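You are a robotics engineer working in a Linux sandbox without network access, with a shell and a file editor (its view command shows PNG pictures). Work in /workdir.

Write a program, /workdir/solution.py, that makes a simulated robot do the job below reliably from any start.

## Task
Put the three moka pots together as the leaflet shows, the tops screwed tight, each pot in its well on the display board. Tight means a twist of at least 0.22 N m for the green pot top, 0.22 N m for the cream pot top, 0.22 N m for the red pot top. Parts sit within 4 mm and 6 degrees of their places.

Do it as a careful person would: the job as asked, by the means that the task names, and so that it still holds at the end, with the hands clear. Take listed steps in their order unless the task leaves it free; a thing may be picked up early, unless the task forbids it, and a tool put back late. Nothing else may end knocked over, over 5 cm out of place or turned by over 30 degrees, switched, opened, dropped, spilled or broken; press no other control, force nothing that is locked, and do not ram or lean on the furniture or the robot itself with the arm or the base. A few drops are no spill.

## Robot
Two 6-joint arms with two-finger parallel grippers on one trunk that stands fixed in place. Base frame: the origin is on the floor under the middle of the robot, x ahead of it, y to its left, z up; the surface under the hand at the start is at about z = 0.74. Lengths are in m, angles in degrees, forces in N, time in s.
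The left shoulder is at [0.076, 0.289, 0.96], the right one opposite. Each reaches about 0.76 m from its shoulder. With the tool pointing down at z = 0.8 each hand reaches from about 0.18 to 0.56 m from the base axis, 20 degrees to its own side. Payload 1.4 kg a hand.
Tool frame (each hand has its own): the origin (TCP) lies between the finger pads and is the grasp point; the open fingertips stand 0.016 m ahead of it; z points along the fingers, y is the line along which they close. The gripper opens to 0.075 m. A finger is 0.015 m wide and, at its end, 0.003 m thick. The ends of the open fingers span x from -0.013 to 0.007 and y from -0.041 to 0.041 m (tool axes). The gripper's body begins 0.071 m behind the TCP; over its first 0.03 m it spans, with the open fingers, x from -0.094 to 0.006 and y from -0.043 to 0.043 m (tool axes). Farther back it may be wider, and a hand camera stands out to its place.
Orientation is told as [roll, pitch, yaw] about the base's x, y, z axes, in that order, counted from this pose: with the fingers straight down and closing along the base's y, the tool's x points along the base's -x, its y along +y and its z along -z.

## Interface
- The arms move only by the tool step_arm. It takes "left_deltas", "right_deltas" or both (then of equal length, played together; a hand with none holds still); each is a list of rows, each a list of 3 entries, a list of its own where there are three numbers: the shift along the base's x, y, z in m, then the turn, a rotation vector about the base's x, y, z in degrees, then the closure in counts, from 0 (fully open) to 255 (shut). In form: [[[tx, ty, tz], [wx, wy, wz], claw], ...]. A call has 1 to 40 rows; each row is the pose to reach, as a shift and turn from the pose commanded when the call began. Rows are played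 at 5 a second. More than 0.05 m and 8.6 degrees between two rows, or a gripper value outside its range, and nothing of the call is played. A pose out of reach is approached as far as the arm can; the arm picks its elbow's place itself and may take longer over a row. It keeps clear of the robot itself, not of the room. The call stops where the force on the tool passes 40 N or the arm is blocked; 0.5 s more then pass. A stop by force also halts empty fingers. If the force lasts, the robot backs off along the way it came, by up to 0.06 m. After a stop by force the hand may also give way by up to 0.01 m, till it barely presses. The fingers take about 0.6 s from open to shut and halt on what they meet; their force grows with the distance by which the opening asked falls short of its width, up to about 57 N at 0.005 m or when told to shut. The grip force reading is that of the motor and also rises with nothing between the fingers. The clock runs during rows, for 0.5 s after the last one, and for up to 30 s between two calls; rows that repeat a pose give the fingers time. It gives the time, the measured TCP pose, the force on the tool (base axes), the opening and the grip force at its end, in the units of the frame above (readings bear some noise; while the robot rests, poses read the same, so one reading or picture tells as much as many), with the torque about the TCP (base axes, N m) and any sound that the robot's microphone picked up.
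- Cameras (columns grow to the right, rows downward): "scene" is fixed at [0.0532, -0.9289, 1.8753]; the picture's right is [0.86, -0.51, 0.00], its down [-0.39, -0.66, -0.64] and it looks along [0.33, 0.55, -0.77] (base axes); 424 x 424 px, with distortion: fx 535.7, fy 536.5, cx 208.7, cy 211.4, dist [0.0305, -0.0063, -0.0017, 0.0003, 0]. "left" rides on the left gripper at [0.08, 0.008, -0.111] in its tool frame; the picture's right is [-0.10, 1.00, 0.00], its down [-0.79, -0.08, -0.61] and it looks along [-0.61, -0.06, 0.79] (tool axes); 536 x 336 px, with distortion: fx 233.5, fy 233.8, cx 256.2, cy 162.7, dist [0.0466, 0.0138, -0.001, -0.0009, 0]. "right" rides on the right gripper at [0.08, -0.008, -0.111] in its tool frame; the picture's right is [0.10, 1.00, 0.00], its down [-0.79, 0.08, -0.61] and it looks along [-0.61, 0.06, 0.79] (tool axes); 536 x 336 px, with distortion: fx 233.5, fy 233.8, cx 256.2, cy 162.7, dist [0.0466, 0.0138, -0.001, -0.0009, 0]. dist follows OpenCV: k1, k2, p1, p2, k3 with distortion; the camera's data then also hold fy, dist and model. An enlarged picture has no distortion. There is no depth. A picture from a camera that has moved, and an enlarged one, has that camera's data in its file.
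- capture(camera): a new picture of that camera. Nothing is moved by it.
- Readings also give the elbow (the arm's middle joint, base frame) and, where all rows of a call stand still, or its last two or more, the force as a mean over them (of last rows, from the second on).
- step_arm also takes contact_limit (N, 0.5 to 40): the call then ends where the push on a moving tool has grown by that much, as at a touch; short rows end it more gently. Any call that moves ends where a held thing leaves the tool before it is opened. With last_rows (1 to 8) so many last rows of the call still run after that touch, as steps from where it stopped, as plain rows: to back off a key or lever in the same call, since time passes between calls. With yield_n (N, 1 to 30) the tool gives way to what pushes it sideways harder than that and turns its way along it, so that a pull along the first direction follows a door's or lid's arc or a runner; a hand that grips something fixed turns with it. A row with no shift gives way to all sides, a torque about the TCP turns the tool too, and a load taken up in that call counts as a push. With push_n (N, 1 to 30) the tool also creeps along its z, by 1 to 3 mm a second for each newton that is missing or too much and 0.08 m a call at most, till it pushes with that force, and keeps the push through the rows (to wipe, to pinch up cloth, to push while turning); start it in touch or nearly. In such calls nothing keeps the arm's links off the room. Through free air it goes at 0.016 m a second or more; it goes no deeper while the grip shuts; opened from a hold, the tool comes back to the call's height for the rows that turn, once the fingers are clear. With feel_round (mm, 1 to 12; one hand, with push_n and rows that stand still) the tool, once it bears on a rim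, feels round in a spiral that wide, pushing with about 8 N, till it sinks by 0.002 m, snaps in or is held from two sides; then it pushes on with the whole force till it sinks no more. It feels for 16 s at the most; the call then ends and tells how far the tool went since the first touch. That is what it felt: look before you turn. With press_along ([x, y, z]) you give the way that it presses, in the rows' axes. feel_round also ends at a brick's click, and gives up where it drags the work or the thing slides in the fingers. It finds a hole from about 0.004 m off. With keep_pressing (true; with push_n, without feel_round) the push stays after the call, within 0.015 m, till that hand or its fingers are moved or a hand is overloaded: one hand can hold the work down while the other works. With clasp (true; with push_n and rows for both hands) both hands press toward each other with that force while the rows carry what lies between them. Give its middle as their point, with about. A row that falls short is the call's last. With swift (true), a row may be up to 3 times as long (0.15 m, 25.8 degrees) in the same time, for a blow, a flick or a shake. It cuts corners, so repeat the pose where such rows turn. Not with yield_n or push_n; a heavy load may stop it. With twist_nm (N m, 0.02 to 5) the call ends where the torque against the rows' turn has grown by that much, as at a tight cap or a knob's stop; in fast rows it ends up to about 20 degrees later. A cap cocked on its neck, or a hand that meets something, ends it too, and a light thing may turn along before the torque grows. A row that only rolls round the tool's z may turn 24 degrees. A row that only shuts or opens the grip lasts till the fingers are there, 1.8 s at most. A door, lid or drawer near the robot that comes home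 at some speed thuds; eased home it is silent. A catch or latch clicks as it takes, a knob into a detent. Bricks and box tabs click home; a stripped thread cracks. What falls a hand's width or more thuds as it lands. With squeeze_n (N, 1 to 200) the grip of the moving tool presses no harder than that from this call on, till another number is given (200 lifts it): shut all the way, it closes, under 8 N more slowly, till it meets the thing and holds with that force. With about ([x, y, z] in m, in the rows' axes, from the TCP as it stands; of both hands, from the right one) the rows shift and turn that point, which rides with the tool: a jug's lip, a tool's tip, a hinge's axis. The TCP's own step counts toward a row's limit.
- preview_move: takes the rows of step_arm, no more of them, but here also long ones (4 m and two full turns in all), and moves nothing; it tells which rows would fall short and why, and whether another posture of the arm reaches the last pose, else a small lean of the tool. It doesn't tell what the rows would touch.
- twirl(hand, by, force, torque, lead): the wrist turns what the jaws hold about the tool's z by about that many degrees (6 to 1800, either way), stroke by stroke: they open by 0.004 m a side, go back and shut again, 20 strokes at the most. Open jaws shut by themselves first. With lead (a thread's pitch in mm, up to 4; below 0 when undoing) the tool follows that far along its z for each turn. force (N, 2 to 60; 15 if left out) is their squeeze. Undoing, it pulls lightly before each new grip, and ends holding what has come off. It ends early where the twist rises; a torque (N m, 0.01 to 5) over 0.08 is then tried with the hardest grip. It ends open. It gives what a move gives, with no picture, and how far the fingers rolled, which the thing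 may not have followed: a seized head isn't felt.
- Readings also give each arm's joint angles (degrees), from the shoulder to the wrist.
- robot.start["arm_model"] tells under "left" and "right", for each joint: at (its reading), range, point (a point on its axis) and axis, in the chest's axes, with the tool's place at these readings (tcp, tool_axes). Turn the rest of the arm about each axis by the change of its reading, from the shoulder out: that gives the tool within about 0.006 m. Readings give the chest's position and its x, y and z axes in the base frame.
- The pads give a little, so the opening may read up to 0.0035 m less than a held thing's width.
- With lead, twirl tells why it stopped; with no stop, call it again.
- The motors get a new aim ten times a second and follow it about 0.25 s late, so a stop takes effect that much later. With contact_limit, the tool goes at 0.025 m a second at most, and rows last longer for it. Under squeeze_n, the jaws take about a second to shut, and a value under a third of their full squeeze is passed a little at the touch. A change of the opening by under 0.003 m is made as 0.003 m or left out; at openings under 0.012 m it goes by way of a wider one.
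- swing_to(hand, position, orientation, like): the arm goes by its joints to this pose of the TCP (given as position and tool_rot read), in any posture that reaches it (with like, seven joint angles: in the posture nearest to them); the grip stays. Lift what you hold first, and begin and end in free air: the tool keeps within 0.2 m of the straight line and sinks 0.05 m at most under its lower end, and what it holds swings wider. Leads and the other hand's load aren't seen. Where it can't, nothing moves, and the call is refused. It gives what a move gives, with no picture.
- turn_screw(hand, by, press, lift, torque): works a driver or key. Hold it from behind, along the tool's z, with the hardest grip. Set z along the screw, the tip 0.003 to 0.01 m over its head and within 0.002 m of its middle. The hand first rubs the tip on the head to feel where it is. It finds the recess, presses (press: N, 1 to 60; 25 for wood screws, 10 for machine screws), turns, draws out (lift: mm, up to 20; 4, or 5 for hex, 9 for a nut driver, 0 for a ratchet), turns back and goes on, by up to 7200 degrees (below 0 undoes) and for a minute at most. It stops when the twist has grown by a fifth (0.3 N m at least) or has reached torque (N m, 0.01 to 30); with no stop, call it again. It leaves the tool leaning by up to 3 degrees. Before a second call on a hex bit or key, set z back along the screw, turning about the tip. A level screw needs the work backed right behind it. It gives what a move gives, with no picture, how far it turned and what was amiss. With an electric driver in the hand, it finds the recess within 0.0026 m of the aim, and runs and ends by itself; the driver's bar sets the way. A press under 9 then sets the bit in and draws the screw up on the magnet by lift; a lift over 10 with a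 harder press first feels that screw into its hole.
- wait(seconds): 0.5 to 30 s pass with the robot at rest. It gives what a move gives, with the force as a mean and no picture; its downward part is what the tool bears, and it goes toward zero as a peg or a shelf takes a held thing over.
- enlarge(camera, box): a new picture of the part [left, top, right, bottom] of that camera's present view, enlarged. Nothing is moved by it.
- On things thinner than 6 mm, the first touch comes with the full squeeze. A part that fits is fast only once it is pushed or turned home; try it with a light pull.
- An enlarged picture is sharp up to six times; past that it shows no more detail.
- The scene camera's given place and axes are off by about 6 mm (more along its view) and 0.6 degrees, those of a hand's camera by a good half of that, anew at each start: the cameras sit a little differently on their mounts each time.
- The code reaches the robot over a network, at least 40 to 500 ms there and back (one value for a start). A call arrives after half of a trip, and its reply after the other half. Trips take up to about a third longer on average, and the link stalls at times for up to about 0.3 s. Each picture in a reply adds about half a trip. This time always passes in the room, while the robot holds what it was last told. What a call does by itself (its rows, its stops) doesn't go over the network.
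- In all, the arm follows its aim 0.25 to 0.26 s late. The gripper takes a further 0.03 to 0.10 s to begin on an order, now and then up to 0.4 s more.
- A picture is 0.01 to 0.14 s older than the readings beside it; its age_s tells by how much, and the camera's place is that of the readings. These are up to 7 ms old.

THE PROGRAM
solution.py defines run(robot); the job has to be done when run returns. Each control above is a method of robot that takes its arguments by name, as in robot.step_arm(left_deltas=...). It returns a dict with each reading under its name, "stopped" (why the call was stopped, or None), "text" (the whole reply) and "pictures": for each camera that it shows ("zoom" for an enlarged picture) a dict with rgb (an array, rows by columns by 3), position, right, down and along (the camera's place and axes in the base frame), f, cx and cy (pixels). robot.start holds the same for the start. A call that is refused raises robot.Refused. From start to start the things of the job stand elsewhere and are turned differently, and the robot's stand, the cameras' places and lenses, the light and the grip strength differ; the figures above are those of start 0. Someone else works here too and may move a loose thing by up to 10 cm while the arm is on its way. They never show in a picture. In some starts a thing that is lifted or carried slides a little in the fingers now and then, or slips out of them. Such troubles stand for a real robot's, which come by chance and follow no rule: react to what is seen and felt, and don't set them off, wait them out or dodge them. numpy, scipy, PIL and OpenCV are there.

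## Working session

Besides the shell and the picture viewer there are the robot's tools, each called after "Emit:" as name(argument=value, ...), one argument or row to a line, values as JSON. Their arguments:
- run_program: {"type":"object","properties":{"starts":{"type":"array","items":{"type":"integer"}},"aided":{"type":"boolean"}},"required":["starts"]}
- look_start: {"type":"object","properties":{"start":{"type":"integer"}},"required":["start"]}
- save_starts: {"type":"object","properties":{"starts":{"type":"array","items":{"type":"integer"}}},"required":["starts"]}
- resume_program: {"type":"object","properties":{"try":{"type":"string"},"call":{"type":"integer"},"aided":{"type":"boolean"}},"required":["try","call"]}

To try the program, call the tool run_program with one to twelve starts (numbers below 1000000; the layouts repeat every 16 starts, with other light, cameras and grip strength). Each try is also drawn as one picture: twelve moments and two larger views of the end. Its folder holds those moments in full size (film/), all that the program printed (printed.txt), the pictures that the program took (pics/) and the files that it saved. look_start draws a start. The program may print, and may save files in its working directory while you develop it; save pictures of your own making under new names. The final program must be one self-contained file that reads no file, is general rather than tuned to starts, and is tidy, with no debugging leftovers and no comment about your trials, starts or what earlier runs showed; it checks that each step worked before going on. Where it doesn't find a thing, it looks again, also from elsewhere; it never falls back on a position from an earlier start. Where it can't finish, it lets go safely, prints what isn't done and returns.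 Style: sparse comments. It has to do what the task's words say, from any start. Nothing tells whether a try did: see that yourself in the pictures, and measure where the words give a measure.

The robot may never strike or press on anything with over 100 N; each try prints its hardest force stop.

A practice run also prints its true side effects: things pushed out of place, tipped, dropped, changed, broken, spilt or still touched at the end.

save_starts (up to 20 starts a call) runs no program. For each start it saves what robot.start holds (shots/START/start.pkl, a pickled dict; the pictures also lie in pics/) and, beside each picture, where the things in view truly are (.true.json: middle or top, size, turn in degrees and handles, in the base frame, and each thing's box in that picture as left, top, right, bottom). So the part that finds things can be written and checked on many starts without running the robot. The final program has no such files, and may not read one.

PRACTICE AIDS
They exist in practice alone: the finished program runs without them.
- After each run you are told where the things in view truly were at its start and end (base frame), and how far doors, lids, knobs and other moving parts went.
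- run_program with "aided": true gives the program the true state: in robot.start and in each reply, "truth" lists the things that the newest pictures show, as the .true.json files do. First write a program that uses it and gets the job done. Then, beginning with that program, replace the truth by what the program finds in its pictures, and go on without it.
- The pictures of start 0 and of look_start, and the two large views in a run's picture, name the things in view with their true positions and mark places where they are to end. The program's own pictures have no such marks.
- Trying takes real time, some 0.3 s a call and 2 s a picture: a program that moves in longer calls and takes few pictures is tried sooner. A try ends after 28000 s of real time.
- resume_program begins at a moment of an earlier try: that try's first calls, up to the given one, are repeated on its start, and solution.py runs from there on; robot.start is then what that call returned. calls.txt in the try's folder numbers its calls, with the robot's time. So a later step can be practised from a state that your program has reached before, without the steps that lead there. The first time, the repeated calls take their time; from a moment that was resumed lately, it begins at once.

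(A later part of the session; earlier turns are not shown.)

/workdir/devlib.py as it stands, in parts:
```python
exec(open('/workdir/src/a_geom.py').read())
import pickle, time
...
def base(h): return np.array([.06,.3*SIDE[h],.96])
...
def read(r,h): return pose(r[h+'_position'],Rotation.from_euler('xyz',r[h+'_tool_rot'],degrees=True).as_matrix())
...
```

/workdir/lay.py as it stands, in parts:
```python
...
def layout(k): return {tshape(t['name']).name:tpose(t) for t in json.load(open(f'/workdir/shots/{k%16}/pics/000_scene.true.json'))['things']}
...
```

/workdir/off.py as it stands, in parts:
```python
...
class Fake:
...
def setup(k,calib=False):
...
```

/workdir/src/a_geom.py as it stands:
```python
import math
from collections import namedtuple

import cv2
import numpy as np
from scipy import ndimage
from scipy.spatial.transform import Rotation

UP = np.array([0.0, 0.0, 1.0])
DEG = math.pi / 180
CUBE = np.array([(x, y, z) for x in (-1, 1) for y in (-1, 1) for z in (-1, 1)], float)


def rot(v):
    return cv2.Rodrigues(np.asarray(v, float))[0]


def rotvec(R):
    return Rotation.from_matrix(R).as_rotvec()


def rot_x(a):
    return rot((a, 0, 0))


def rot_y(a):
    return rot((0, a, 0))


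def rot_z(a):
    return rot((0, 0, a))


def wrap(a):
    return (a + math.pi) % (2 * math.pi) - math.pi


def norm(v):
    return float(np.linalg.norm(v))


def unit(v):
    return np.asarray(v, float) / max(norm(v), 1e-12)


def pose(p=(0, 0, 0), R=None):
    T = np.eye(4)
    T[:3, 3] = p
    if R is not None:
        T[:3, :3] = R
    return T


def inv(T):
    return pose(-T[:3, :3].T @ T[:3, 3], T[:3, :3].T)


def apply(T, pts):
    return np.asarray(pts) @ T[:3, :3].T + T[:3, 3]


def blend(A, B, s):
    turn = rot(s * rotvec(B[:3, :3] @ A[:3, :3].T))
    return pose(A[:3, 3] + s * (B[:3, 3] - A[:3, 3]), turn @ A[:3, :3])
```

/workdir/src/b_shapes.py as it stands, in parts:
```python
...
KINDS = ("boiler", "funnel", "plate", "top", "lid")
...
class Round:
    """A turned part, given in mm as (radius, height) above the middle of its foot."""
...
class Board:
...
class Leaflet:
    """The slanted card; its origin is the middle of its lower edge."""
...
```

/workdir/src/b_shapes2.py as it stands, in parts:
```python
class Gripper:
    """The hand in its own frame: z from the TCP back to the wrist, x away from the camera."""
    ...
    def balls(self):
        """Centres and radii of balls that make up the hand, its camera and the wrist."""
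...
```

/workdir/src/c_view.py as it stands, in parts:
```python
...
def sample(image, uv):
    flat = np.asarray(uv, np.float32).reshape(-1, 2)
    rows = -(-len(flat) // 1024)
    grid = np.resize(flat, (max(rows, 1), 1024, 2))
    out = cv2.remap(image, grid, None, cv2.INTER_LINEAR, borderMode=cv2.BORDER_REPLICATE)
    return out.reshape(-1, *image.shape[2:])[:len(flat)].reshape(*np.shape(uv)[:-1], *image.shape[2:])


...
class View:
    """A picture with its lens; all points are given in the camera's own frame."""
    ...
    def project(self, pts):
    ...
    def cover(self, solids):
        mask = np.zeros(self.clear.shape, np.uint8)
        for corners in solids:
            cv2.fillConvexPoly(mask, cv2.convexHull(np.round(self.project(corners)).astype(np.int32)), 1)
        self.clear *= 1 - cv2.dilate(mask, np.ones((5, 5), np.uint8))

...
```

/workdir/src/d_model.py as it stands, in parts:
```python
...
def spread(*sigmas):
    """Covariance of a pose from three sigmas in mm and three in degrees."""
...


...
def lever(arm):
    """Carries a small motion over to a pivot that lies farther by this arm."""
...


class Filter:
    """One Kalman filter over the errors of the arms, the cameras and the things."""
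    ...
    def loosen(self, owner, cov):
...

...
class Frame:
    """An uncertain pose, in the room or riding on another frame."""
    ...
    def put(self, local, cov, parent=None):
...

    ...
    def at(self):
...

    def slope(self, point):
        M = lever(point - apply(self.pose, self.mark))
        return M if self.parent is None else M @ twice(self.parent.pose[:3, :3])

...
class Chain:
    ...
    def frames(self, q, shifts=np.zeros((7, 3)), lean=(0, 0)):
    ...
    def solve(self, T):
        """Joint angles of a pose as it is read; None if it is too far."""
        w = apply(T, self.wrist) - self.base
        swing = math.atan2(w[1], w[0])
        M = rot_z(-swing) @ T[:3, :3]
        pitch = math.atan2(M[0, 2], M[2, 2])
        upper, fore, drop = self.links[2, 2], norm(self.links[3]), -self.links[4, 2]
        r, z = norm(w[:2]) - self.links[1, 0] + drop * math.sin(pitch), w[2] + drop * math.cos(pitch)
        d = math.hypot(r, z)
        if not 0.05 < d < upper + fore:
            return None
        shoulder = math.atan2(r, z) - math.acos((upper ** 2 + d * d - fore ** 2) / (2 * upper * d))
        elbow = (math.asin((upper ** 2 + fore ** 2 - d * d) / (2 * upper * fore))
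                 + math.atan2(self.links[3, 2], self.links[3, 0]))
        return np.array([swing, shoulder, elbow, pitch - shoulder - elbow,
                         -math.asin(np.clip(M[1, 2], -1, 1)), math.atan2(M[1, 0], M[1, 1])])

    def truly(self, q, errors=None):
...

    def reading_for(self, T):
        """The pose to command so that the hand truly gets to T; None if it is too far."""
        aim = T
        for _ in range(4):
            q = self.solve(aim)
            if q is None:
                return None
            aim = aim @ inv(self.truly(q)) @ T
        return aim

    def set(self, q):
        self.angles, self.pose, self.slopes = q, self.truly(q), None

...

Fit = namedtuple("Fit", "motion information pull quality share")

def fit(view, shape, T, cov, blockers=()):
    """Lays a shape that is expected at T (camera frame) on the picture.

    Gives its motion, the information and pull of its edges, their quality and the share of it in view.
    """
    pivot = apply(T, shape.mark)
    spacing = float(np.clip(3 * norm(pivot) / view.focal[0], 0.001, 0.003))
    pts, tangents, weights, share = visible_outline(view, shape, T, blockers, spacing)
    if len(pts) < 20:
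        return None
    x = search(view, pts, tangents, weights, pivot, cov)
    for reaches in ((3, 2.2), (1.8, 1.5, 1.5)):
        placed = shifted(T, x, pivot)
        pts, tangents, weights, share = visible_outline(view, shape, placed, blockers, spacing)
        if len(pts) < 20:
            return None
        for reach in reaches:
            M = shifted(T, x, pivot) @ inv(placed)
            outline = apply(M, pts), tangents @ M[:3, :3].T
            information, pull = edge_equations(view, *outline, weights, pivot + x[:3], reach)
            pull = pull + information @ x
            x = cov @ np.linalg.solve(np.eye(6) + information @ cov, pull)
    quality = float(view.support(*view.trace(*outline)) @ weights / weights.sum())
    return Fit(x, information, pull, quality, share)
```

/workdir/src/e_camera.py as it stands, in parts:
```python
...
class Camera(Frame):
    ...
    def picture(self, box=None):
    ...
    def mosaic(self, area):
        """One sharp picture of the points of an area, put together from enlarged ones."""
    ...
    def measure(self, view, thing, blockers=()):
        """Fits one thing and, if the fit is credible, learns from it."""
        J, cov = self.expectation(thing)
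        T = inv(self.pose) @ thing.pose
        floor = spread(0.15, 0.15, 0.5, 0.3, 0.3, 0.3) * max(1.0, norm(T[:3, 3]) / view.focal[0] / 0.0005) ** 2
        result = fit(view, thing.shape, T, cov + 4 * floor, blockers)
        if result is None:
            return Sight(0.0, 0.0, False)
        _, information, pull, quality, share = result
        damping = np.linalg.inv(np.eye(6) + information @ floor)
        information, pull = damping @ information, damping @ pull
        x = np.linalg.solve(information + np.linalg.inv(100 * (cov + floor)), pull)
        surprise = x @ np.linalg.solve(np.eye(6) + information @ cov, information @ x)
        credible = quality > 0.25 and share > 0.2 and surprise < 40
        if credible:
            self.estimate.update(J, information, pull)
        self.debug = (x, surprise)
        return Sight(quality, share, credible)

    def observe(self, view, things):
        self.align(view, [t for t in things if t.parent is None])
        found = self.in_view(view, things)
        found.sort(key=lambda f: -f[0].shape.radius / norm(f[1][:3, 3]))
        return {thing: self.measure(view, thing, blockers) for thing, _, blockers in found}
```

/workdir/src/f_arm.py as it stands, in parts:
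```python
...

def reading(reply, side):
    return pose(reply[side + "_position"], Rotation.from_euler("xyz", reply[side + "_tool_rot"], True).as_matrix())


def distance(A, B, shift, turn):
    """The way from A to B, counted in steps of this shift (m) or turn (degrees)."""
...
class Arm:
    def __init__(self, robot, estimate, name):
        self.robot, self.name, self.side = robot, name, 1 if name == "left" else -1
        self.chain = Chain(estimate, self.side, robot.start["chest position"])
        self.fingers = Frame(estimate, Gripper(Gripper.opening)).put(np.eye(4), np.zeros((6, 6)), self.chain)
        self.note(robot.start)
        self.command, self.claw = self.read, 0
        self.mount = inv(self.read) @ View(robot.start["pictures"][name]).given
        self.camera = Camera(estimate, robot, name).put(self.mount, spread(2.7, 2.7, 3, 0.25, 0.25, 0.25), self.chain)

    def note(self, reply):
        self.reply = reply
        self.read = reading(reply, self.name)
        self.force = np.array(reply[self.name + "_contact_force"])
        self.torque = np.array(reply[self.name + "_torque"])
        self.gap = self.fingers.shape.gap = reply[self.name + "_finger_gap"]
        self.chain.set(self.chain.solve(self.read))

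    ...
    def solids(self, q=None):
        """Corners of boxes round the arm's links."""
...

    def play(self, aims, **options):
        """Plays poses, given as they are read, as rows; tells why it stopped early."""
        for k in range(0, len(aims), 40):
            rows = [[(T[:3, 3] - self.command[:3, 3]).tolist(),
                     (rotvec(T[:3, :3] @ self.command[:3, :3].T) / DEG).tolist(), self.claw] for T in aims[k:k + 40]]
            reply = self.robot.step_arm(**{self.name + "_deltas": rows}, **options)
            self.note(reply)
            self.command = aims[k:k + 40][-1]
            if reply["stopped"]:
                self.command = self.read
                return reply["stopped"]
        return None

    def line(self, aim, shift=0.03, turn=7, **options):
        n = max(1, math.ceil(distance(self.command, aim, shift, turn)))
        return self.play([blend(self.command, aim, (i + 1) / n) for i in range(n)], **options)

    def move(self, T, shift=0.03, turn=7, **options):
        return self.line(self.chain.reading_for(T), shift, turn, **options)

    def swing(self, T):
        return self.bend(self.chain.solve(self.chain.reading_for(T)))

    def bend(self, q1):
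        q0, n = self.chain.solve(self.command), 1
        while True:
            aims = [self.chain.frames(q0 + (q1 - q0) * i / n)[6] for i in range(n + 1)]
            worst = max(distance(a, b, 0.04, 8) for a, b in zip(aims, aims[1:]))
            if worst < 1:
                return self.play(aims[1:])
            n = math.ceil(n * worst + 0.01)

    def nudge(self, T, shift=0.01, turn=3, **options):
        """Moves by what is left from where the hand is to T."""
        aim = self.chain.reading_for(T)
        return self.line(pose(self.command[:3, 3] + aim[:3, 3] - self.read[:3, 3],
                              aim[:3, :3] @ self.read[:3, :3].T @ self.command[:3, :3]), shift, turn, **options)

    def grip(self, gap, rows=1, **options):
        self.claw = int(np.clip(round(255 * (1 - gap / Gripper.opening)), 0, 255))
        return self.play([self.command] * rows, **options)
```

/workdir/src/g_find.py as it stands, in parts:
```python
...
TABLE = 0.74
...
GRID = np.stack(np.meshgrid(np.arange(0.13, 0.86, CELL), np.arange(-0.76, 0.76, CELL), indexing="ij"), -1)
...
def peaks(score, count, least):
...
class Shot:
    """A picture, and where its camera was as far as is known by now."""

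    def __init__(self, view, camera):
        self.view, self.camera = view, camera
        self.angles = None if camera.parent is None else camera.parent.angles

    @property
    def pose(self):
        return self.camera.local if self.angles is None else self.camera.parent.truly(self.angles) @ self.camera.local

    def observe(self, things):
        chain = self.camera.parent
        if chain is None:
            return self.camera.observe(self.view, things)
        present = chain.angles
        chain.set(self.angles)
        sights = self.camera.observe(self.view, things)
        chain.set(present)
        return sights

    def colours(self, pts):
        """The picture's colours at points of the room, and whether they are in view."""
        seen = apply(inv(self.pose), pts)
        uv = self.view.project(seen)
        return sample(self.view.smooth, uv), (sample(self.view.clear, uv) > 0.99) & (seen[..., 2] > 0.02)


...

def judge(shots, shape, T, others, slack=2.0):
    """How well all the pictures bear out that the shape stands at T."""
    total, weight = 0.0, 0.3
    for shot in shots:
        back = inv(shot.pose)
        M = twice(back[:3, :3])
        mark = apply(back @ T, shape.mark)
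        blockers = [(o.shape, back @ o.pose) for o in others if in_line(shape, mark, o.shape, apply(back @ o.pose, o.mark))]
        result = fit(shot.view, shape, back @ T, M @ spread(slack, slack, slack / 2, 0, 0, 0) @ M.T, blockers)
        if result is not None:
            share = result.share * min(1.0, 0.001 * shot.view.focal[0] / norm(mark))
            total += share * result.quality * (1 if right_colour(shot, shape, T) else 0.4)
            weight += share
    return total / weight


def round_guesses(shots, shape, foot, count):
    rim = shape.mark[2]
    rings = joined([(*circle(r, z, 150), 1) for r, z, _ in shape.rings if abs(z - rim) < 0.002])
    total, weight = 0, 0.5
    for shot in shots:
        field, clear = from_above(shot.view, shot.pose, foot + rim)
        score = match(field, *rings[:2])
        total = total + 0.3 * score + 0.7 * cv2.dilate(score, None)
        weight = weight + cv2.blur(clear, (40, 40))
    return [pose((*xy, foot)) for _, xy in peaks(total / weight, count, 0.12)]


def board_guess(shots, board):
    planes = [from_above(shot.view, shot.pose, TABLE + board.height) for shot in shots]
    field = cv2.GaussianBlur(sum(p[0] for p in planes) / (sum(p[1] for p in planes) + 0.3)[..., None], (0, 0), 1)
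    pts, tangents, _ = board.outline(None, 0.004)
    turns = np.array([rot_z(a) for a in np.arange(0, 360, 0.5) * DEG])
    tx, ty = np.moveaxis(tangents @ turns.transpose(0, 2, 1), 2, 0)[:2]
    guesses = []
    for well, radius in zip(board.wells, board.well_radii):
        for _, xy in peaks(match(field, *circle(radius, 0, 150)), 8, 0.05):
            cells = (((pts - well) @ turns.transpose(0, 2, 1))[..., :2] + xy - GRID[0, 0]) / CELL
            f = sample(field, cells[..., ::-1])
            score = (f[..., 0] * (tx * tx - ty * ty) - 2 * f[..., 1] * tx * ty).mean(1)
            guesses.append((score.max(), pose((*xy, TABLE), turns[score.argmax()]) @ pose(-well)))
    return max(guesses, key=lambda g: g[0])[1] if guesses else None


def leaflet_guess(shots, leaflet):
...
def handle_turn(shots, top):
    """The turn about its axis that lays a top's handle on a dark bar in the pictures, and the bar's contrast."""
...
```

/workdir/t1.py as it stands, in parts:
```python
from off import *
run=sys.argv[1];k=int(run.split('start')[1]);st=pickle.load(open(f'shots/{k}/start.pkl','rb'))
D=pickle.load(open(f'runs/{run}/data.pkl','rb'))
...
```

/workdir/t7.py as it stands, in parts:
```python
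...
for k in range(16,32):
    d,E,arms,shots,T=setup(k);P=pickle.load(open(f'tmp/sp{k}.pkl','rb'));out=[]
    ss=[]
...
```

```bash
cd /workdir && cat > ed.py <<'E'
def sub(f,a,b,n=1):
    f='/workdir/src/'+f if '/' not in f else f
    s=open(f).read();assert s.count(a)>=1,(f,a);open(f,'w').write(s.replace(a,b,n))
E
python - <<'E'
from ed import sub
sub('a_geom.py','''def blend(''','''def above(T, height):
    return pose(height * UP) @ T


def yaw_of(T):
    return math.atan2(-T[0, 1], T[1, 1])


def blend(''')
sub('d_model.py','''    def reading_for(self, T):
        """The pose to command so that the hand truly gets to T; None if it is too far."""
        aim = T
        for _ in range(4):
            q = self.solve(aim)
            if q is None:
                return None
            aim = aim @ inv(self.truly(q)) @ T
        return aim
''','''    def angles_for(self, T, margin=0.0):
        """The angles to command so that the hand truly gets to T; None if there are none."""
        aim = T
        for _ in range(3):
            q = self.solve(aim)
            aim = self.frames(q)[6] @ inv(self.truly(q)) @ T
        q = self.solve(aim)
        return q if (q > self.low + margin).all() and (q < self.high - margin).all() else None

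    def heading(self, point):
        return math.atan2(point[1] - self.base[1], point[0] - self.base[0])
''')
sub('d_model.py','''        """Joint angles of a pose as it is read; None if it is too far."""''','''        """Joint angles of a pose as it is read; the arm is stretched out toward one that is too far."""''')
sub('d_model.py','''        d = math.hypot(r, z)
        if not 0.05 < d < upper + fore:
            return None
''','''        d = min(max(math.hypot(r, z), 0.05), upper + fore - 1e-6)
''')
sub('d_model.py','''Fit = namedtuple("Fit", "motion information pull quality share")''','''Fit = namedtuple("Fit", "information pull quality share points")''')
sub('d_model.py','''    Gives its motion, the information and pull of its edges, their quality and the share of it in view.''','''    Gives the information and pull of its edges, their quality, and the share and number of them in view.''')
sub('d_model.py','''Fit(x, information, pull, quality, share)''','''Fit(information, pull, quality, share, len(pts))''')
sub('e_camera.py','''        _, information, pull, quality, share = result''','''        information, pull, quality, share, points = result''')
sub('e_camera.py','''quality > 0.25 and share > 0.2 and surprise < 40''','''quality > 0.28 and (share > 0.2 or points > 80) and surprise < 40''')
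sub('e_camera.py','''        self.debug = (x, surprise)
''','')
sub('e_camera.py','''[t for t in things if t.parent is None]''','''[t for t in things if not t.held]''')
sub('d_model.py','''    def slope(self, point):
        M = lever(''','''    @property
    def held(self):
        return isinstance(self.parent, Chain)

    def slope(self, point):
        M = lever(''')
s=open('src/f_arm.py').read()
s=s[:s.index('    def play(')]+'''    def play(self, aims, **options):
        """Plays poses, given as they are read, as rows."""
        for k in range(0, len(aims), 40):
            rows = [[(T[:3, 3] - self.command[:3, 3]).tolist(),
                     (rotvec(T[:3, :3] @ self.command[:3, :3].T) / DEG).tolist(), self.claw] for T in aims[k:k + 40]]
            try:
                reply = self.robot.step_arm(**{self.name + "_deltas": rows}, **options)
            except self.robot.Refused as refusal:
                raise Trouble(f"the {self.name} arm refused a move: {refusal}") from None
            self.note(reply)
            self.command = self.read if reply["stopped"] else aims[k:k + 40][-1]
            if reply["stopped"]:
                raise Stopped(reply["stopped"])

    def aim(self, T):
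        q = self.chain.angles_for(T)
        if q is None:
            raise Trouble(f"a pose is out of the {self.name} arm's reach")
        return self.chain.frames(q)[6]

    def line(self, aim, step, **options):
        n = max(1, math.ceil(distance(self.command, aim, step, 7)))
        self.play([blend(self.command, aim, (i + 1) / n) for i in range(n)], **options)

    def move(self, T, step=0.02, **options):
        self.line(self.aim(T), step, **options)

    def creep(self, T, **options):
        """Moves slowly by what is left from where the hand is to T."""
        aim = self.aim(T)
        self.line(pose(np.clip(self.command[:3, 3] - self.read[:3, 3], -0.005, 0.005)) @ aim, 0.004, **options)

    def bend(self, q1):
        q0, n = self.chain.solve(self.command), 1
        while np.abs(q1 - q0).max() > 0.2 * DEG:
            aims = [self.chain.frames(q0 + (q1 - q0) * i / n)[6] for i in range(n + 1)]
            worst = max(distance(a, b, 0.04, 8) for a, b in zip(aims, aims[1:]))
            if worst < 1:
                return self.play(aims[1:])
            n = math.ceil(n * worst + 0.01)

    def grip(self, gap, squeeze=200):
        self.claw = int(np.clip(round(255 * (1 - gap / Gripper.opening)), 0, 255))
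        self.play([self.command], squeeze_n=squeeze)
'''
s=s.replace('''def reading(''','''class Trouble(Exception):
    """A step did not work out."""


class Stopped(Trouble):
    """A move ended early."""


def reading(''').replace("        self.reply = reply\n","")
open('src/f_arm.py','w').write(s)
sub('g_find.py','''def round_guesses(shots, shape, foot, count):''','''def round_guesses(shots, shape, foot):''')
sub('g_find.py','''peaks(total / weight, count, 0.12)''','''peaks(total / weight, 20, 0.12)''')
sub('g_find.py','''def board_guess(''','''def board_guesses(''')
sub('g_find.py','''    return max(guesses, key=lambda g: g[0])[1] if guesses else None''','''    return [T for _, T in sorted(guesses, key=lambda g: -g[0])[:4]]''')
E
cat > src/h_room.py <<'E'


AREA = np.array([(*xy, TABLE + z) for xy in GRID[25:-30:16, 30:-30:16].reshape(-1, 2) for z in (0, 0.07)])
FEET = {"funnel": (0, 0.006), "plate": (0.018,)}
CLOSE = (135, 15, 403, 183)


class Room:
    """What is known of the robot's errors and of the things."""

    def __init__(self, robot):
        self.robot, self.estimate = robot, Filter()
        self.arms = [Arm(robot, self.estimate, name) for name in ("left", "right")]
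        self.scene = Camera(self.estimate, robot, "scene")
        self.scene.put(View(robot.start["pictures"]["scene"]).given, spread(6, 6, 6, 0.5, 0.5, 0.5))
        self.board, self.leaflet = Frame(self.estimate, Board()), Frame(self.estimate, Leaflet())
        self.pots = [{kind: Frame(self.estimate, Round(kind, size)) for kind in KINDS} for size in range(3)]
        self.parts = [part for pot in self.pots for part in pot.values()]
        self.known = []

    def hidden_by(self, arm, q):
        """The share of the table that the scene camera misses with the arm at these angles."""
        view = View(self.robot.start["pictures"]["scene"])
        view.cover([apply(inv(view.given), corners) for corners in arm.solids(q)])
        return 1 - sample(view.clear, view.project(apply(inv(view.given), AREA))).mean()

    def overview(self):
        view = self.scene.mosaic(AREA)
        view.cover([apply(inv(view.given), corners) for arm in self.arms for corners in arm.solids()])
        return Shot(view, self.scene)

    def vacant(self, shape, T):
        return all(norm(T[:2, 3] - part.at[:2]) > 0.8 * (shape.radius + part.shape.radius)
                   for part in self.parts if part in self.known)

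    def lose(self, *things):
        self.known = [thing for thing in self.known if thing not in things]

    def adopt(self, shots, guesses, least, cov):
        """Gives each thing the guessed place that the pictures bear out best."""
        scores = [judge(shots, thing.shape, T, self.known) for thing, T in guesses]
        for score, (thing, T) in sorted(zip(scores, guesses), key=lambda s: -s[0]):
            if score > least and thing not in self.known and (thing not in self.parts or self.vacant(thing.shape, T)):
                self.known.append(thing.put(T, cov(thing)))

    def identify(self, shots, wanted, feet=None):
        self.lose(*wanted)
        flat = spread(10, 10, 0.3, 0.05, 0.05, 0)
        if self.leaflet in wanted:
            guesses = [leaflet_guess(some, self.leaflet.shape) for some in (shots[:1], shots)]
            self.adopt(shots, [(self.leaflet, T) for T in guesses], 0, lambda _: flat + spread(0, 0, 0, 0, 0, 1.5))
        if self.board in wanted:
            guesses = board_guesses(shots, self.board.shape)
            self.adopt(shots, [(self.board, T) for T in guesses], 0.3, lambda _: flat + spread(0, 0, 0, 0, 0, 1.5))
        guesses = []
        for part in (part for part in self.parts if part in wanted):
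            for foot in feet or FEET.get(part.shape.kind, (0,)):
                places = round_guesses(shots, part.shape, TABLE + foot)
                guesses += [(part, T) for T in places if self.vacant(part.shape, T)][:4]
        self.adopt(shots, guesses, 0.35, lambda part: spread(10, 10, 3, 1.5, 1.5, 0) if feet or part.shape.kind == "funnel" else flat)
        self.learn(shots)

    def learn(self, shots):
        sights = {}
        for shot in shots:
            for thing, sight in shot.observe([thing for thing in self.known if thing is not self.leaflet]).items():
                if sight.credible or thing not in sights:
                    sights[thing] = sight
        for thing, sight in sights.items():
            if sight.credible and thing.shape.kind == "top":
                turn, contrast = handle_turn(shots, thing)
                if contrast > 0.15:
                    thing.local = thing.local @ pose(R=rot_z(turn))
        return sights

    def look(self, arm, box=None, at=()):
        """Learns from a new picture, which has to show these things about where they are thought to be."""
        shot = Shot(arm.picture(box), arm.camera)
        sights = self.learn([shot])
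        for thing in at:
            if not (thing in sights and sights[thing].credible):
                self.estimate.loosen(thing, spread(5, 5, 0, 0, 0, 1) if thing is self.board else spread(5, 5, 4, 6, 6, 0))
                arm.chain.drift(self.estimate, 0.1)
                sights = self.learn([shot])
            if not (thing in sights and sights[thing].credible):
                self.lose(thing)
                raise Trouble(f"the {thing.shape.name} is not where it was")
        return shot

    def clearance(self, poses, gap, load=None, ignore=()):
        """For each pose of a hand, the least distance from it and its load to anything else."""
        centres, radii = Gripper(gap).balls()
        if load is not None:
            centres, radii = np.vstack([centres, load]), np.vstack([radii, np.zeros((len(load), 1))])
        pts = np.array([apply(T, centres) for T in poses])
        from_chest = pts - self.robot.start["chest position"]
        distances = [np.max([from_chest[..., 0] - 0.15, np.abs(from_chest[..., 1]) - 0.4, from_chest[..., 2] + 0.07], 0),
                     pts[..., 2] - TABLE + 0.1 * (radii[:, 0] == 0)]
        distances += [thing.shape.distance(apply(inv(thing.pose), pts))
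                      for thing in self.known if thing not in ignore and not thing.held]
        return (np.min(distances, 0) - radii[:, 0]).min(1)
E
python - <<'E'
from ed import sub
sub('d_model.py','''    def set(self, q):''','''    def drift(self, estimate, share):
        estimate.loosen(self, np.diag((share * self.sigmas) ** 2))

    def set(self, q):''')
sub('g_find.py','''def judge(shots, shape, T, others, slack=2.0):
    """How well all the pictures bear out that the shape stands at T."""
    total, weight = 0.0, 0.3
''','''def judge(shots, shape, T, others):
    """How well all the pictures bear out that the shape stands at T."""
    total, weight, slack = 0.0, 0.3, 2 if isinstance(shape, Round) else 4
''')
E
cat > src/i_plan.py <<'E'


# ---------------------------------------------------------------- planning

class Handling:
    """How a part is held, and how it sits on the thing under it; the table is in mm."""

    def __init__(self, room, part):
        shape, pot = part.shape, room.pots[part.shape.size]
        n, h = 1000 * shape.neck, 1000 * shape.height
        under = {"funnel": "boiler", "plate": "funnel", "top": "boiler", "lid": "top"}.get(shape.kind)
        # fingertips' depth, gap on the part, gap off it, how deep it sits, how far above that it enters and is let go
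        *lengths, self.squeeze, self.max_tilt = {
            "boiler": (9, 2 * n, 2 * n + 20, 6, 6, -1, 25, 60),
            "funnel": (5, 2 * n - 2, 2 * n + 18, h - 1.2, h, 4, 15, 60),
            "plate": (5.5, 2 * n - 1.2, 2 * n + 18, 2.8, 3, 0, 7, 40),
            "top": (18, 2.3 * n - 18, 2.3 * n - 33, 4, 10, -1, 200, 40),
            "lid": (13, 16, 40, 5, 5, -0.5, 20, 50),
        }[shape.kind]
        self.depth, self.width, self.free, sunk, self.entry, self.short = np.array(lengths) / 1000
        self.part, self.inside = part, shape.kind == "top"
        self.free = min(self.free, Gripper.opening)
        self.base = pot[under] if under else room.board
        self.offset = (self.base.shape.height - sunk) * UP + (0 if under else Board.wells[shape.size])
        self.family = [room.board, *pot.values()]

    def seat(self):
        return apply(self.base.pose, self.offset)

    def grasp(self, yaw, tilt):
        """The hand's pose on the part; a top is held from inside, by its rim."""
        height = self.part.shape.height - (0 if self.inside else self.depth)
        anchor = np.array([0.007, 0, self.depth - Gripper.tip] if self.inside else [0, 0, -Gripper.tip])
        anchor[0] -= 0.0085 * math.sin(tilt)
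        return pose(apply(self.part.pose, height * UP), rot_z(yaw) @ rot_y(-tilt)) @ pose(-anchor)

    def holds(self, gap):
        return -0.004 < gap - self.width < (0.006 if self.inside else 0.002)


def upright(in_hand, point, yaw):
    """The hand's pose that stands what it holds upright on a point."""
    axis = np.cross(in_hand[:3, 2], UP)
    T = pose(R=rot(unit(axis) * math.atan2(norm(axis), in_hand[2, 2])))
    R = rot_z(yaw - yaw_of(T)) @ T[:3, :3]
    return pose(point - R @ in_hand[:3, 3], R)


def stations(T, entry):
    """The two poses on the way down to T from which the hand looks."""
    near = above(T, entry + 0.012)
    return near @ pose(0.05 * UP), near


Plan = namedtuple("Plan", "cost arm tilt pick_yaw put_yaw spot")
MARGIN = DEG * np.array([5, 5, 9, 3, 20, 6])


class Planner:
    def __init__(self, room):
        self.room = room
        self.rack = []

    def stance(self, arm, point, hand_at, entry, gap, load, ignore):
        """The cost and the yaw of the best way to come down on a point."""
        options = [(math.inf, 0.0)]
        for yaw in arm.chain.heading(point) + DEG * np.arange(-105, 106, 15):
            poses = [hand_at(yaw), *stations(hand_at(yaw), entry)]
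            angles = list(itertools.takewhile(lambda q: q is not None, (arm.chain.angles_for(T, MARGIN) for T in poses)))
            if len(angles) == len(poses):
                clear = self.room.clearance(poses, gap, load, ignore).min()
                elbow, lean, roll = np.min(angles, 0)[2] / DEG, *np.abs(angles[0][4:]) / DEG
                if clear > 0.004:
                    options.append((0.1 * roll + 0.3 * lean + 0.5 * max(0, -30 - elbow) + 3000 * max(0, 0.015 - clear), yaw))
        return min(options)

    def put_stance(self, arm, how, in_hand, spot):
        point, entry = (how.seat(), how.entry) if spot is None else (spot, 0)
        ignore = [how.part] + [thing for thing in how.family if spot is None and (thing.parent or thing is self.room.board)]
        return self.stance(arm, point, lambda yaw: upright(in_hand, point, yaw), entry,
                           max(how.width, how.free), apply(in_hand, how.part.shape.hull), ignore)

    def direct(self, how, spot):
        best, part = Plan(math.inf, *[None] * 5), how.part
        for tilt, arm in itertools.product(range(0, how.max_tilt + 1, 5), self.room.arms):
            if tilt < best.cost:
                cost, pick_yaw = self.stance(arm, part.at, lambda yaw: how.grasp(yaw, tilt * DEG), how.depth,
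                                             max(how.width, how.free), None, [part])
                if tilt + cost < best.cost:
                    more, put_yaw = self.put_stance(arm, how, inv(how.grasp(pick_yaw, tilt * DEG)) @ part.pose, spot)
                    if tilt + cost + more < best.cost:
                        best = Plan(tilt + cost + more, arm, tilt * DEG, pick_yaw, put_yaw, spot)
        return best

    def spots(self, part, arms):
        """Free places on the table, those first that these arms reach best."""
        pts = np.array([(x, y, TABLE) for x in np.arange(0.23, 0.58, 0.02) for y in np.arange(-0.5, 0.5, 0.02)])
        free = [thing.shape.distance(apply(inv(thing.pose), pts)) for thing in self.room.known if thing is not part]
        free += [np.linalg.norm(pts[:, :2] - xy, axis=1) - 0.09 for xy in self.rack]
        pts = pts[np.min(free, 0) > np.abs(part.shape.hull).max() + 0.015]
        return sorted(pts, key=lambda p: max(abs(norm(p[:2] - arm.chain.base[:2]) - 0.3) for arm in arms))[:24:4]

    def transfer(self, how):
        """How to bring a part to its seat or, failing that, to a place from where the next grasp will."""
        arms = [min(self.room.arms, key=lambda arm: norm(p - arm.chain.base)) for p in (how.part.at, how.seat())]
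        for spot in [None] + self.spots(how.part, arms):
            plan = self.direct(how, spot)
            if plan.arm:
                return plan
        raise Trouble(f"no way was found to take the {how.part.shape.name}")

    def turning(self, how):
        """The arm for turning a top on its boiler, with the yaw that a stroke begins at and its length."""
        options = []
        for arm in self.room.arms:
            yaws = arm.chain.heading(how.part.at) + DEG * np.arange(100, -101, -10)
            poses = [[T, stations(T, how.depth)[1]] for T in (how.grasp(yaw, 0) for yaw in yaws)]
            fine = [all(arm.chain.angles_for(T, MARGIN) is not None for T in pair)
                    and self.room.clearance(pair, how.width, None, [how.part]).min() > 0.008 for pair in poses]
            for (run,) in ndimage.find_objects(ndimage.label(fine)[0]):
                span = yaws[run][0] - yaws[run][-1]
                options.append((span / norm(how.part.at - arm.chain.base), arm, yaws[run][0], span))
        if not options or max(option[3] for option in options) < 60 * DEG:
            raise Trouble(f"no way was found to turn the {how.part.shape.name}")
        return max(options, key=lambda option: option[0])[1:]

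    @staticmethod
    def raised(chain, q, z):
        """The angles with the hand lifted to z, and drawn in as far as that needs."""
        T = chain.truly(q)
        if z < T[2, 3] + 0.003:
            return q
        inward = unit((chain.base - T[:3, 3]) * (1, 1, 0))
        tries = (chain.angles_for(pose(d * inward) @ above(T, z - T[2, 3]), MARGIN / 2) for d in np.arange(0, 0.2, 0.01))
        return next((angles for angles in tries if angles is not None), q)

    def route(self, arm, end):
        """The lowest way to these angles that keeps the hand and its load clear of everything."""
        chain, start = arm.chain, arm.chain.solve(arm.command)
        load = next((apply(part.local, part.shape.hull) for part in self.room.parts if part.parent is chain), None)
        ends = np.array([chain.truly(q)[:3, 3] for q in (start, end)])
        best = (-math.inf, None)
        for z in np.arange(ends[:, 2].min(), 1.06, 0.02):
            stops = [start, self.raised(chain, start, z), self.raised(chain, end, z), end]
            poses = np.array([chain.truly(q) for a, b in zip(stops, stops[1:])
                              for q in np.linspace(a, b, 2 + int(np.abs(b - a).max() / DEG / 2))])
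            allowance = np.maximum(0.03 - np.linalg.norm(poses[:, None, :3, 3] - ends, axis=2).min(1), 0)
            clear = (self.room.clearance(poses, arm.gap, load) + allowance).min()
            best = max(best, (clear - 0.02 * (z - 0.9), stops[1:]), key=lambda option: option[0])
            if clear > 0.022:
                break
        if best[0] < 0.006:
            raise Trouble(f"no free way was found for the {arm.name} arm")
        return best[1]
E
sed -i 's/^import math$/import itertools\nimport math/' src/a_geom.py
cat > t8.py <<'E'
# offline planner test with true places
from off import *
from lay import layout
import os
LEAF={}
if os.path.exists('tmp/leaf.pkl'): LEAF=pickle.load(open('tmp/leaf.pkl','rb'))
else:
    for k in range(16,32):
        d,E,arms,shots,T=setup(k);shots[0].camera.local=pickle.load(open(f'tmp/sp{k}.pkl','rb'))[0];LEAF[k-16]=leaflet_guess(shots[:1],Leaflet())
    pickle.dump(LEAF,open('tmp/leaf.pkl','wb'))
for k in map(int,sys.argv[1:]):
    room=Room(Fake(pickle.load(open(f'shots/{k}/start.pkl','rb'))));tr=layout(k);P=Planner(room);Z=np.zeros((6,6));t0=time.time()
    room.known=[t.put(tr[t.shape.name],Z) for t in [room.board]+room.parts]+[room.leaflet.put(LEAF[k],Z)]
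    P.rack=[p['plate'].at[:2]+(.03,0) for p in room.pots];out=[]
    def go(a,T):
        try: r=P.route(a,a.chain.angles_for(T))
        except Trouble as e: return '!ROUTE'
        return ''
    for kind in KINDS:
        for pot in room.pots[::-1]:
            part=pot[kind];how=Handling(room,part)
            for _ in range(3):
                try: p=P.transfer(how)
                except Trouble as e: out.append('FAIL '+part.shape.name);break
                a=p.arm;a.command=a.chain.frames(DEG*np.array([50*a.side,-15,25,-10,0,0]))[6];a.gap=how.free;G=how.grasp(p.pick_yaw,p.tilt)
                s=go(a,stations(G,how.depth)[0]);a.command=a.aim(stations(G,how.depth)[1]);part.put(inv(G)@part.pose,Z,a.chain);a.gap=how.width
                pt=how.seat() if p.spot is None else p.spot;H=upright(part.local,pt,p.put_yaw);s+=go(a,stations(H,how.entry*(p.spot is None))[0])
                out.append('%s%d:%s%.0f/%.0f%s%s'%(kind[0],part.shape.size,a.name[0].upper(),p.tilt/DEG,p.cost-p.tilt/DEG,'' if p.spot is None else '@%.2f,%.2f'%tuple(p.spot[:2]),s))
                part.put(H@part.local,Z)
                if p.spot is None: break
            part.put(pose(how.offset-(kind=='top')*.006*UP),Z,how.base)
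            if kind=='top': a,y,s=P.turning(how);out.append('(%s%.0f r%.2f)'%(a.name[0],s/DEG,norm((part.at-a.chain.base)[:2])))
    print(k,'%.0fs'%(time.time()-t0),*out,flush=True)
E
python t8.py 0; (python t8.py 1 2 3 4 5 6 7 8 > tmp/o1 2>&1 & python t8.py 9 10 11 12 13 14 15 > tmp/o2 2>&1; wait; cat tmp/o1 tmp/o2)
```

```text
0 14s b2:L55/7 b1:R15/1 b0:L25/3 f2:R20/0 f1:L25/3 f0:R30/2 p2:R0/3 p1:R0/5 p0:R0/8 t2:R20/3 (r200 r0.29) t1:R0/0 (r200 r0.34) t0:R15/2 (r200 r0.41) l2:L50/14 l1:L30/0 l0:R5/0
1 15s b2:L35/1 b1:L10/4 b0:L0/0 f2:R25/3 f1:L30/3 f0:R20/3 p2:R0/7 p1:R0/10 p0:L0/14 t2:R10/1 (r200 r0.28) t1:R0/0 (r200 r0.36) t0:R15/0 (l200 r0.36) l2:L35/1 l1:L15/0 l0:R10/5
2 13s b2:L15/1 b1:L0/5 b0:L5/3 f2:R15/8 f1:L15/4 f0:R15/0 p2:R0/2 p1:R0/4 p0:L0/0 t2:R10/0 (r200 r0.25) t1:R0/0 (r200 r0.36) t0:R15/0 (l200 r0.30) l2:L25/0 l1:L0/8 l0:R15/2
3 14s b2:L35/2 b1:L0/14 b0:L0/14 f2:R25/0 f1:L35/0 f0:R20/0 p2:R0/6 p1:R0/8 p0:R15/0 t2:R30/2 (r200 r0.31) t1:R0/0 (r200 r0.37) t0:R10/3 (l200 r0.40) l2:L50/3 l1:L20/1 l0:R15/0
4 15s b2:L40/5 b1:R0/14 b0:L15/2 f2:R15/7 f1:R25/1 f0:R0/12 p2:R0/3 p1:R0/4 p0:R0/10 t2:R15/3 (r200 r0.25) t1:R0/0 (r200 r0.30) t0:R0/3 (r200 r0.38) l2:L50/12 l1:L20/15 l0:R5/0
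5 16s b2:L40/0 b1:L15/0 b0:L5/0 f2:L40/5 f1:R20/4 f0:R15/1 p2:R0/4 p1:R0/2 p0:R0/9 t2:R15/4 (r200 r0.30) t1:R0/0 (r200 r0.34) t0:R5/5 (l200 r0.38) l2:L45/1 l1:L20/10 l0:R5/2
6 16s b2:L40/0 b1:L15/0 b0:L0/0 f2:R15/2 f1:R30/1 f0:R15/2 p2:R0/4 p1:R0/2 p0:R10/0 t2:R5/2 (r200 r0.29) t1:R0/0 (r200 r0.34) t0:R5/2 (l200 r0.39) l2:L40/13 l1:L20/2 l0:R0/8
7 14s b2:L25/0 b1:L0/2 b0:L0/0 f2:L30/0 f1:L20/0 f0:R5/0 p2:R0/1 p1:R0/0 p0:L0/9 t2:R0/0 (r200 r0.23) t1:R0/0 (r200 r0.32) t0:R5/0 (l200 r0.33) l2:L30/3 l1:L0/10 l0:R0/8
8 13s b2:L15/3 b1:L0/4 b0:L0/0 f2:L20/3 f1:L0/13 f0:R15/0 p2:R0/2 p1:R0/4 p0:L0/0 t2:R0/0 (r200 r0.29) t1:R0/0 (r200 r0.37) t0:R15/3 (l200 r0.29) l2:L25/4 l1:L0/5 l0:R15/6
9 14s b2:L0/0 b1:L0/0 b0:L15/11 f2:R20/3 f1:L0/14 f0:R30/0 p2:R0/3 p1:R5/1 p0:L0/0 t2:R0/0 (r200 r0.31) t1:R0/9 (l200 r0.29) t0:R30/1 (l200 r0.22) l2:L5/0 l1:L0/4 l0:R30/14
10 15s b2:L0/0 b1:L40/19 b0:L45/5 f2:R20/1 f1:L20/1 f0:R15/0 p2:R0/3 p1:R0/6 p0:R0/12 t2:R20/4 (r200 r0.38) t1:R0/0 (r200 r0.30) t0:R0/1 (r200 r0.26) l2:L5/0 l1:L25/7 l0:R0/0
11 17s b2:L30/0 b1:L5/0 b0:L5/0 f2:R25/2 f1:L30/2 f0:R15/4 p2:R0/5 p1:R0/9 p0:L15/2 t2:R10/5 (r200 r0.32) t1:R0/0 (r200 r0.38) t0:R10/7 (l200 r0.34) l2:L35/1 l1:L10/8 l0:R15/1
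12 14s b2:L5/0 b1:L0/4 b0:L20/9 f2:L10/0 f1:L0/4 f0:L15/9 p2:R0/3 p1:L0/0 p0:L0/0 t2:R10/3 (r200 r0.29) t1:R0/2 (l200 r0.32) t0:R20/1 (l200 r0.23) l2:L15/0 l1:L0/0 l0:R20/7
13 15s b2:L40/0 b1:L0/16 b0:L15/3 f2:R15/4 f1:R30/3 f0:R0/10 p2:R0/3 p1:R0/3 p0:R0/11 t2:R15/4 (r200 r0.25) t1:R0/0 (r200 r0.30) t0:R0/3 (l200 r0.39) l2:L45/1 l1:R15/2 l0:R0/2
14 16s b2:L15/0 b1:L5/1 b0:L25/1 f2:L20/0 f1:L20/1 f0:R25/1 p2:R0/8 p1:L0/10 p0:L0/3 t2:R0/0 (r200 r0.35) t1:R0/10 (l200 r0.38) t0:R25/3 (l200 r0.30) l2:L20/4 l1:L0/6 l0:R25/15
15 13s b2:L15/0 b1:L0/0 b0:L15/0 f2:L25/9 f1:L20/3 f0:R25/5 p2:R0/11 p1:L0/12 p0:L5/2 t2:R20/2 (r200 r0.36) t1:R0/11 (l200 r0.39) t0:R30/0 (l200 r0.31) l2:L30/0 l1:L0/4 l0:R30/0
```

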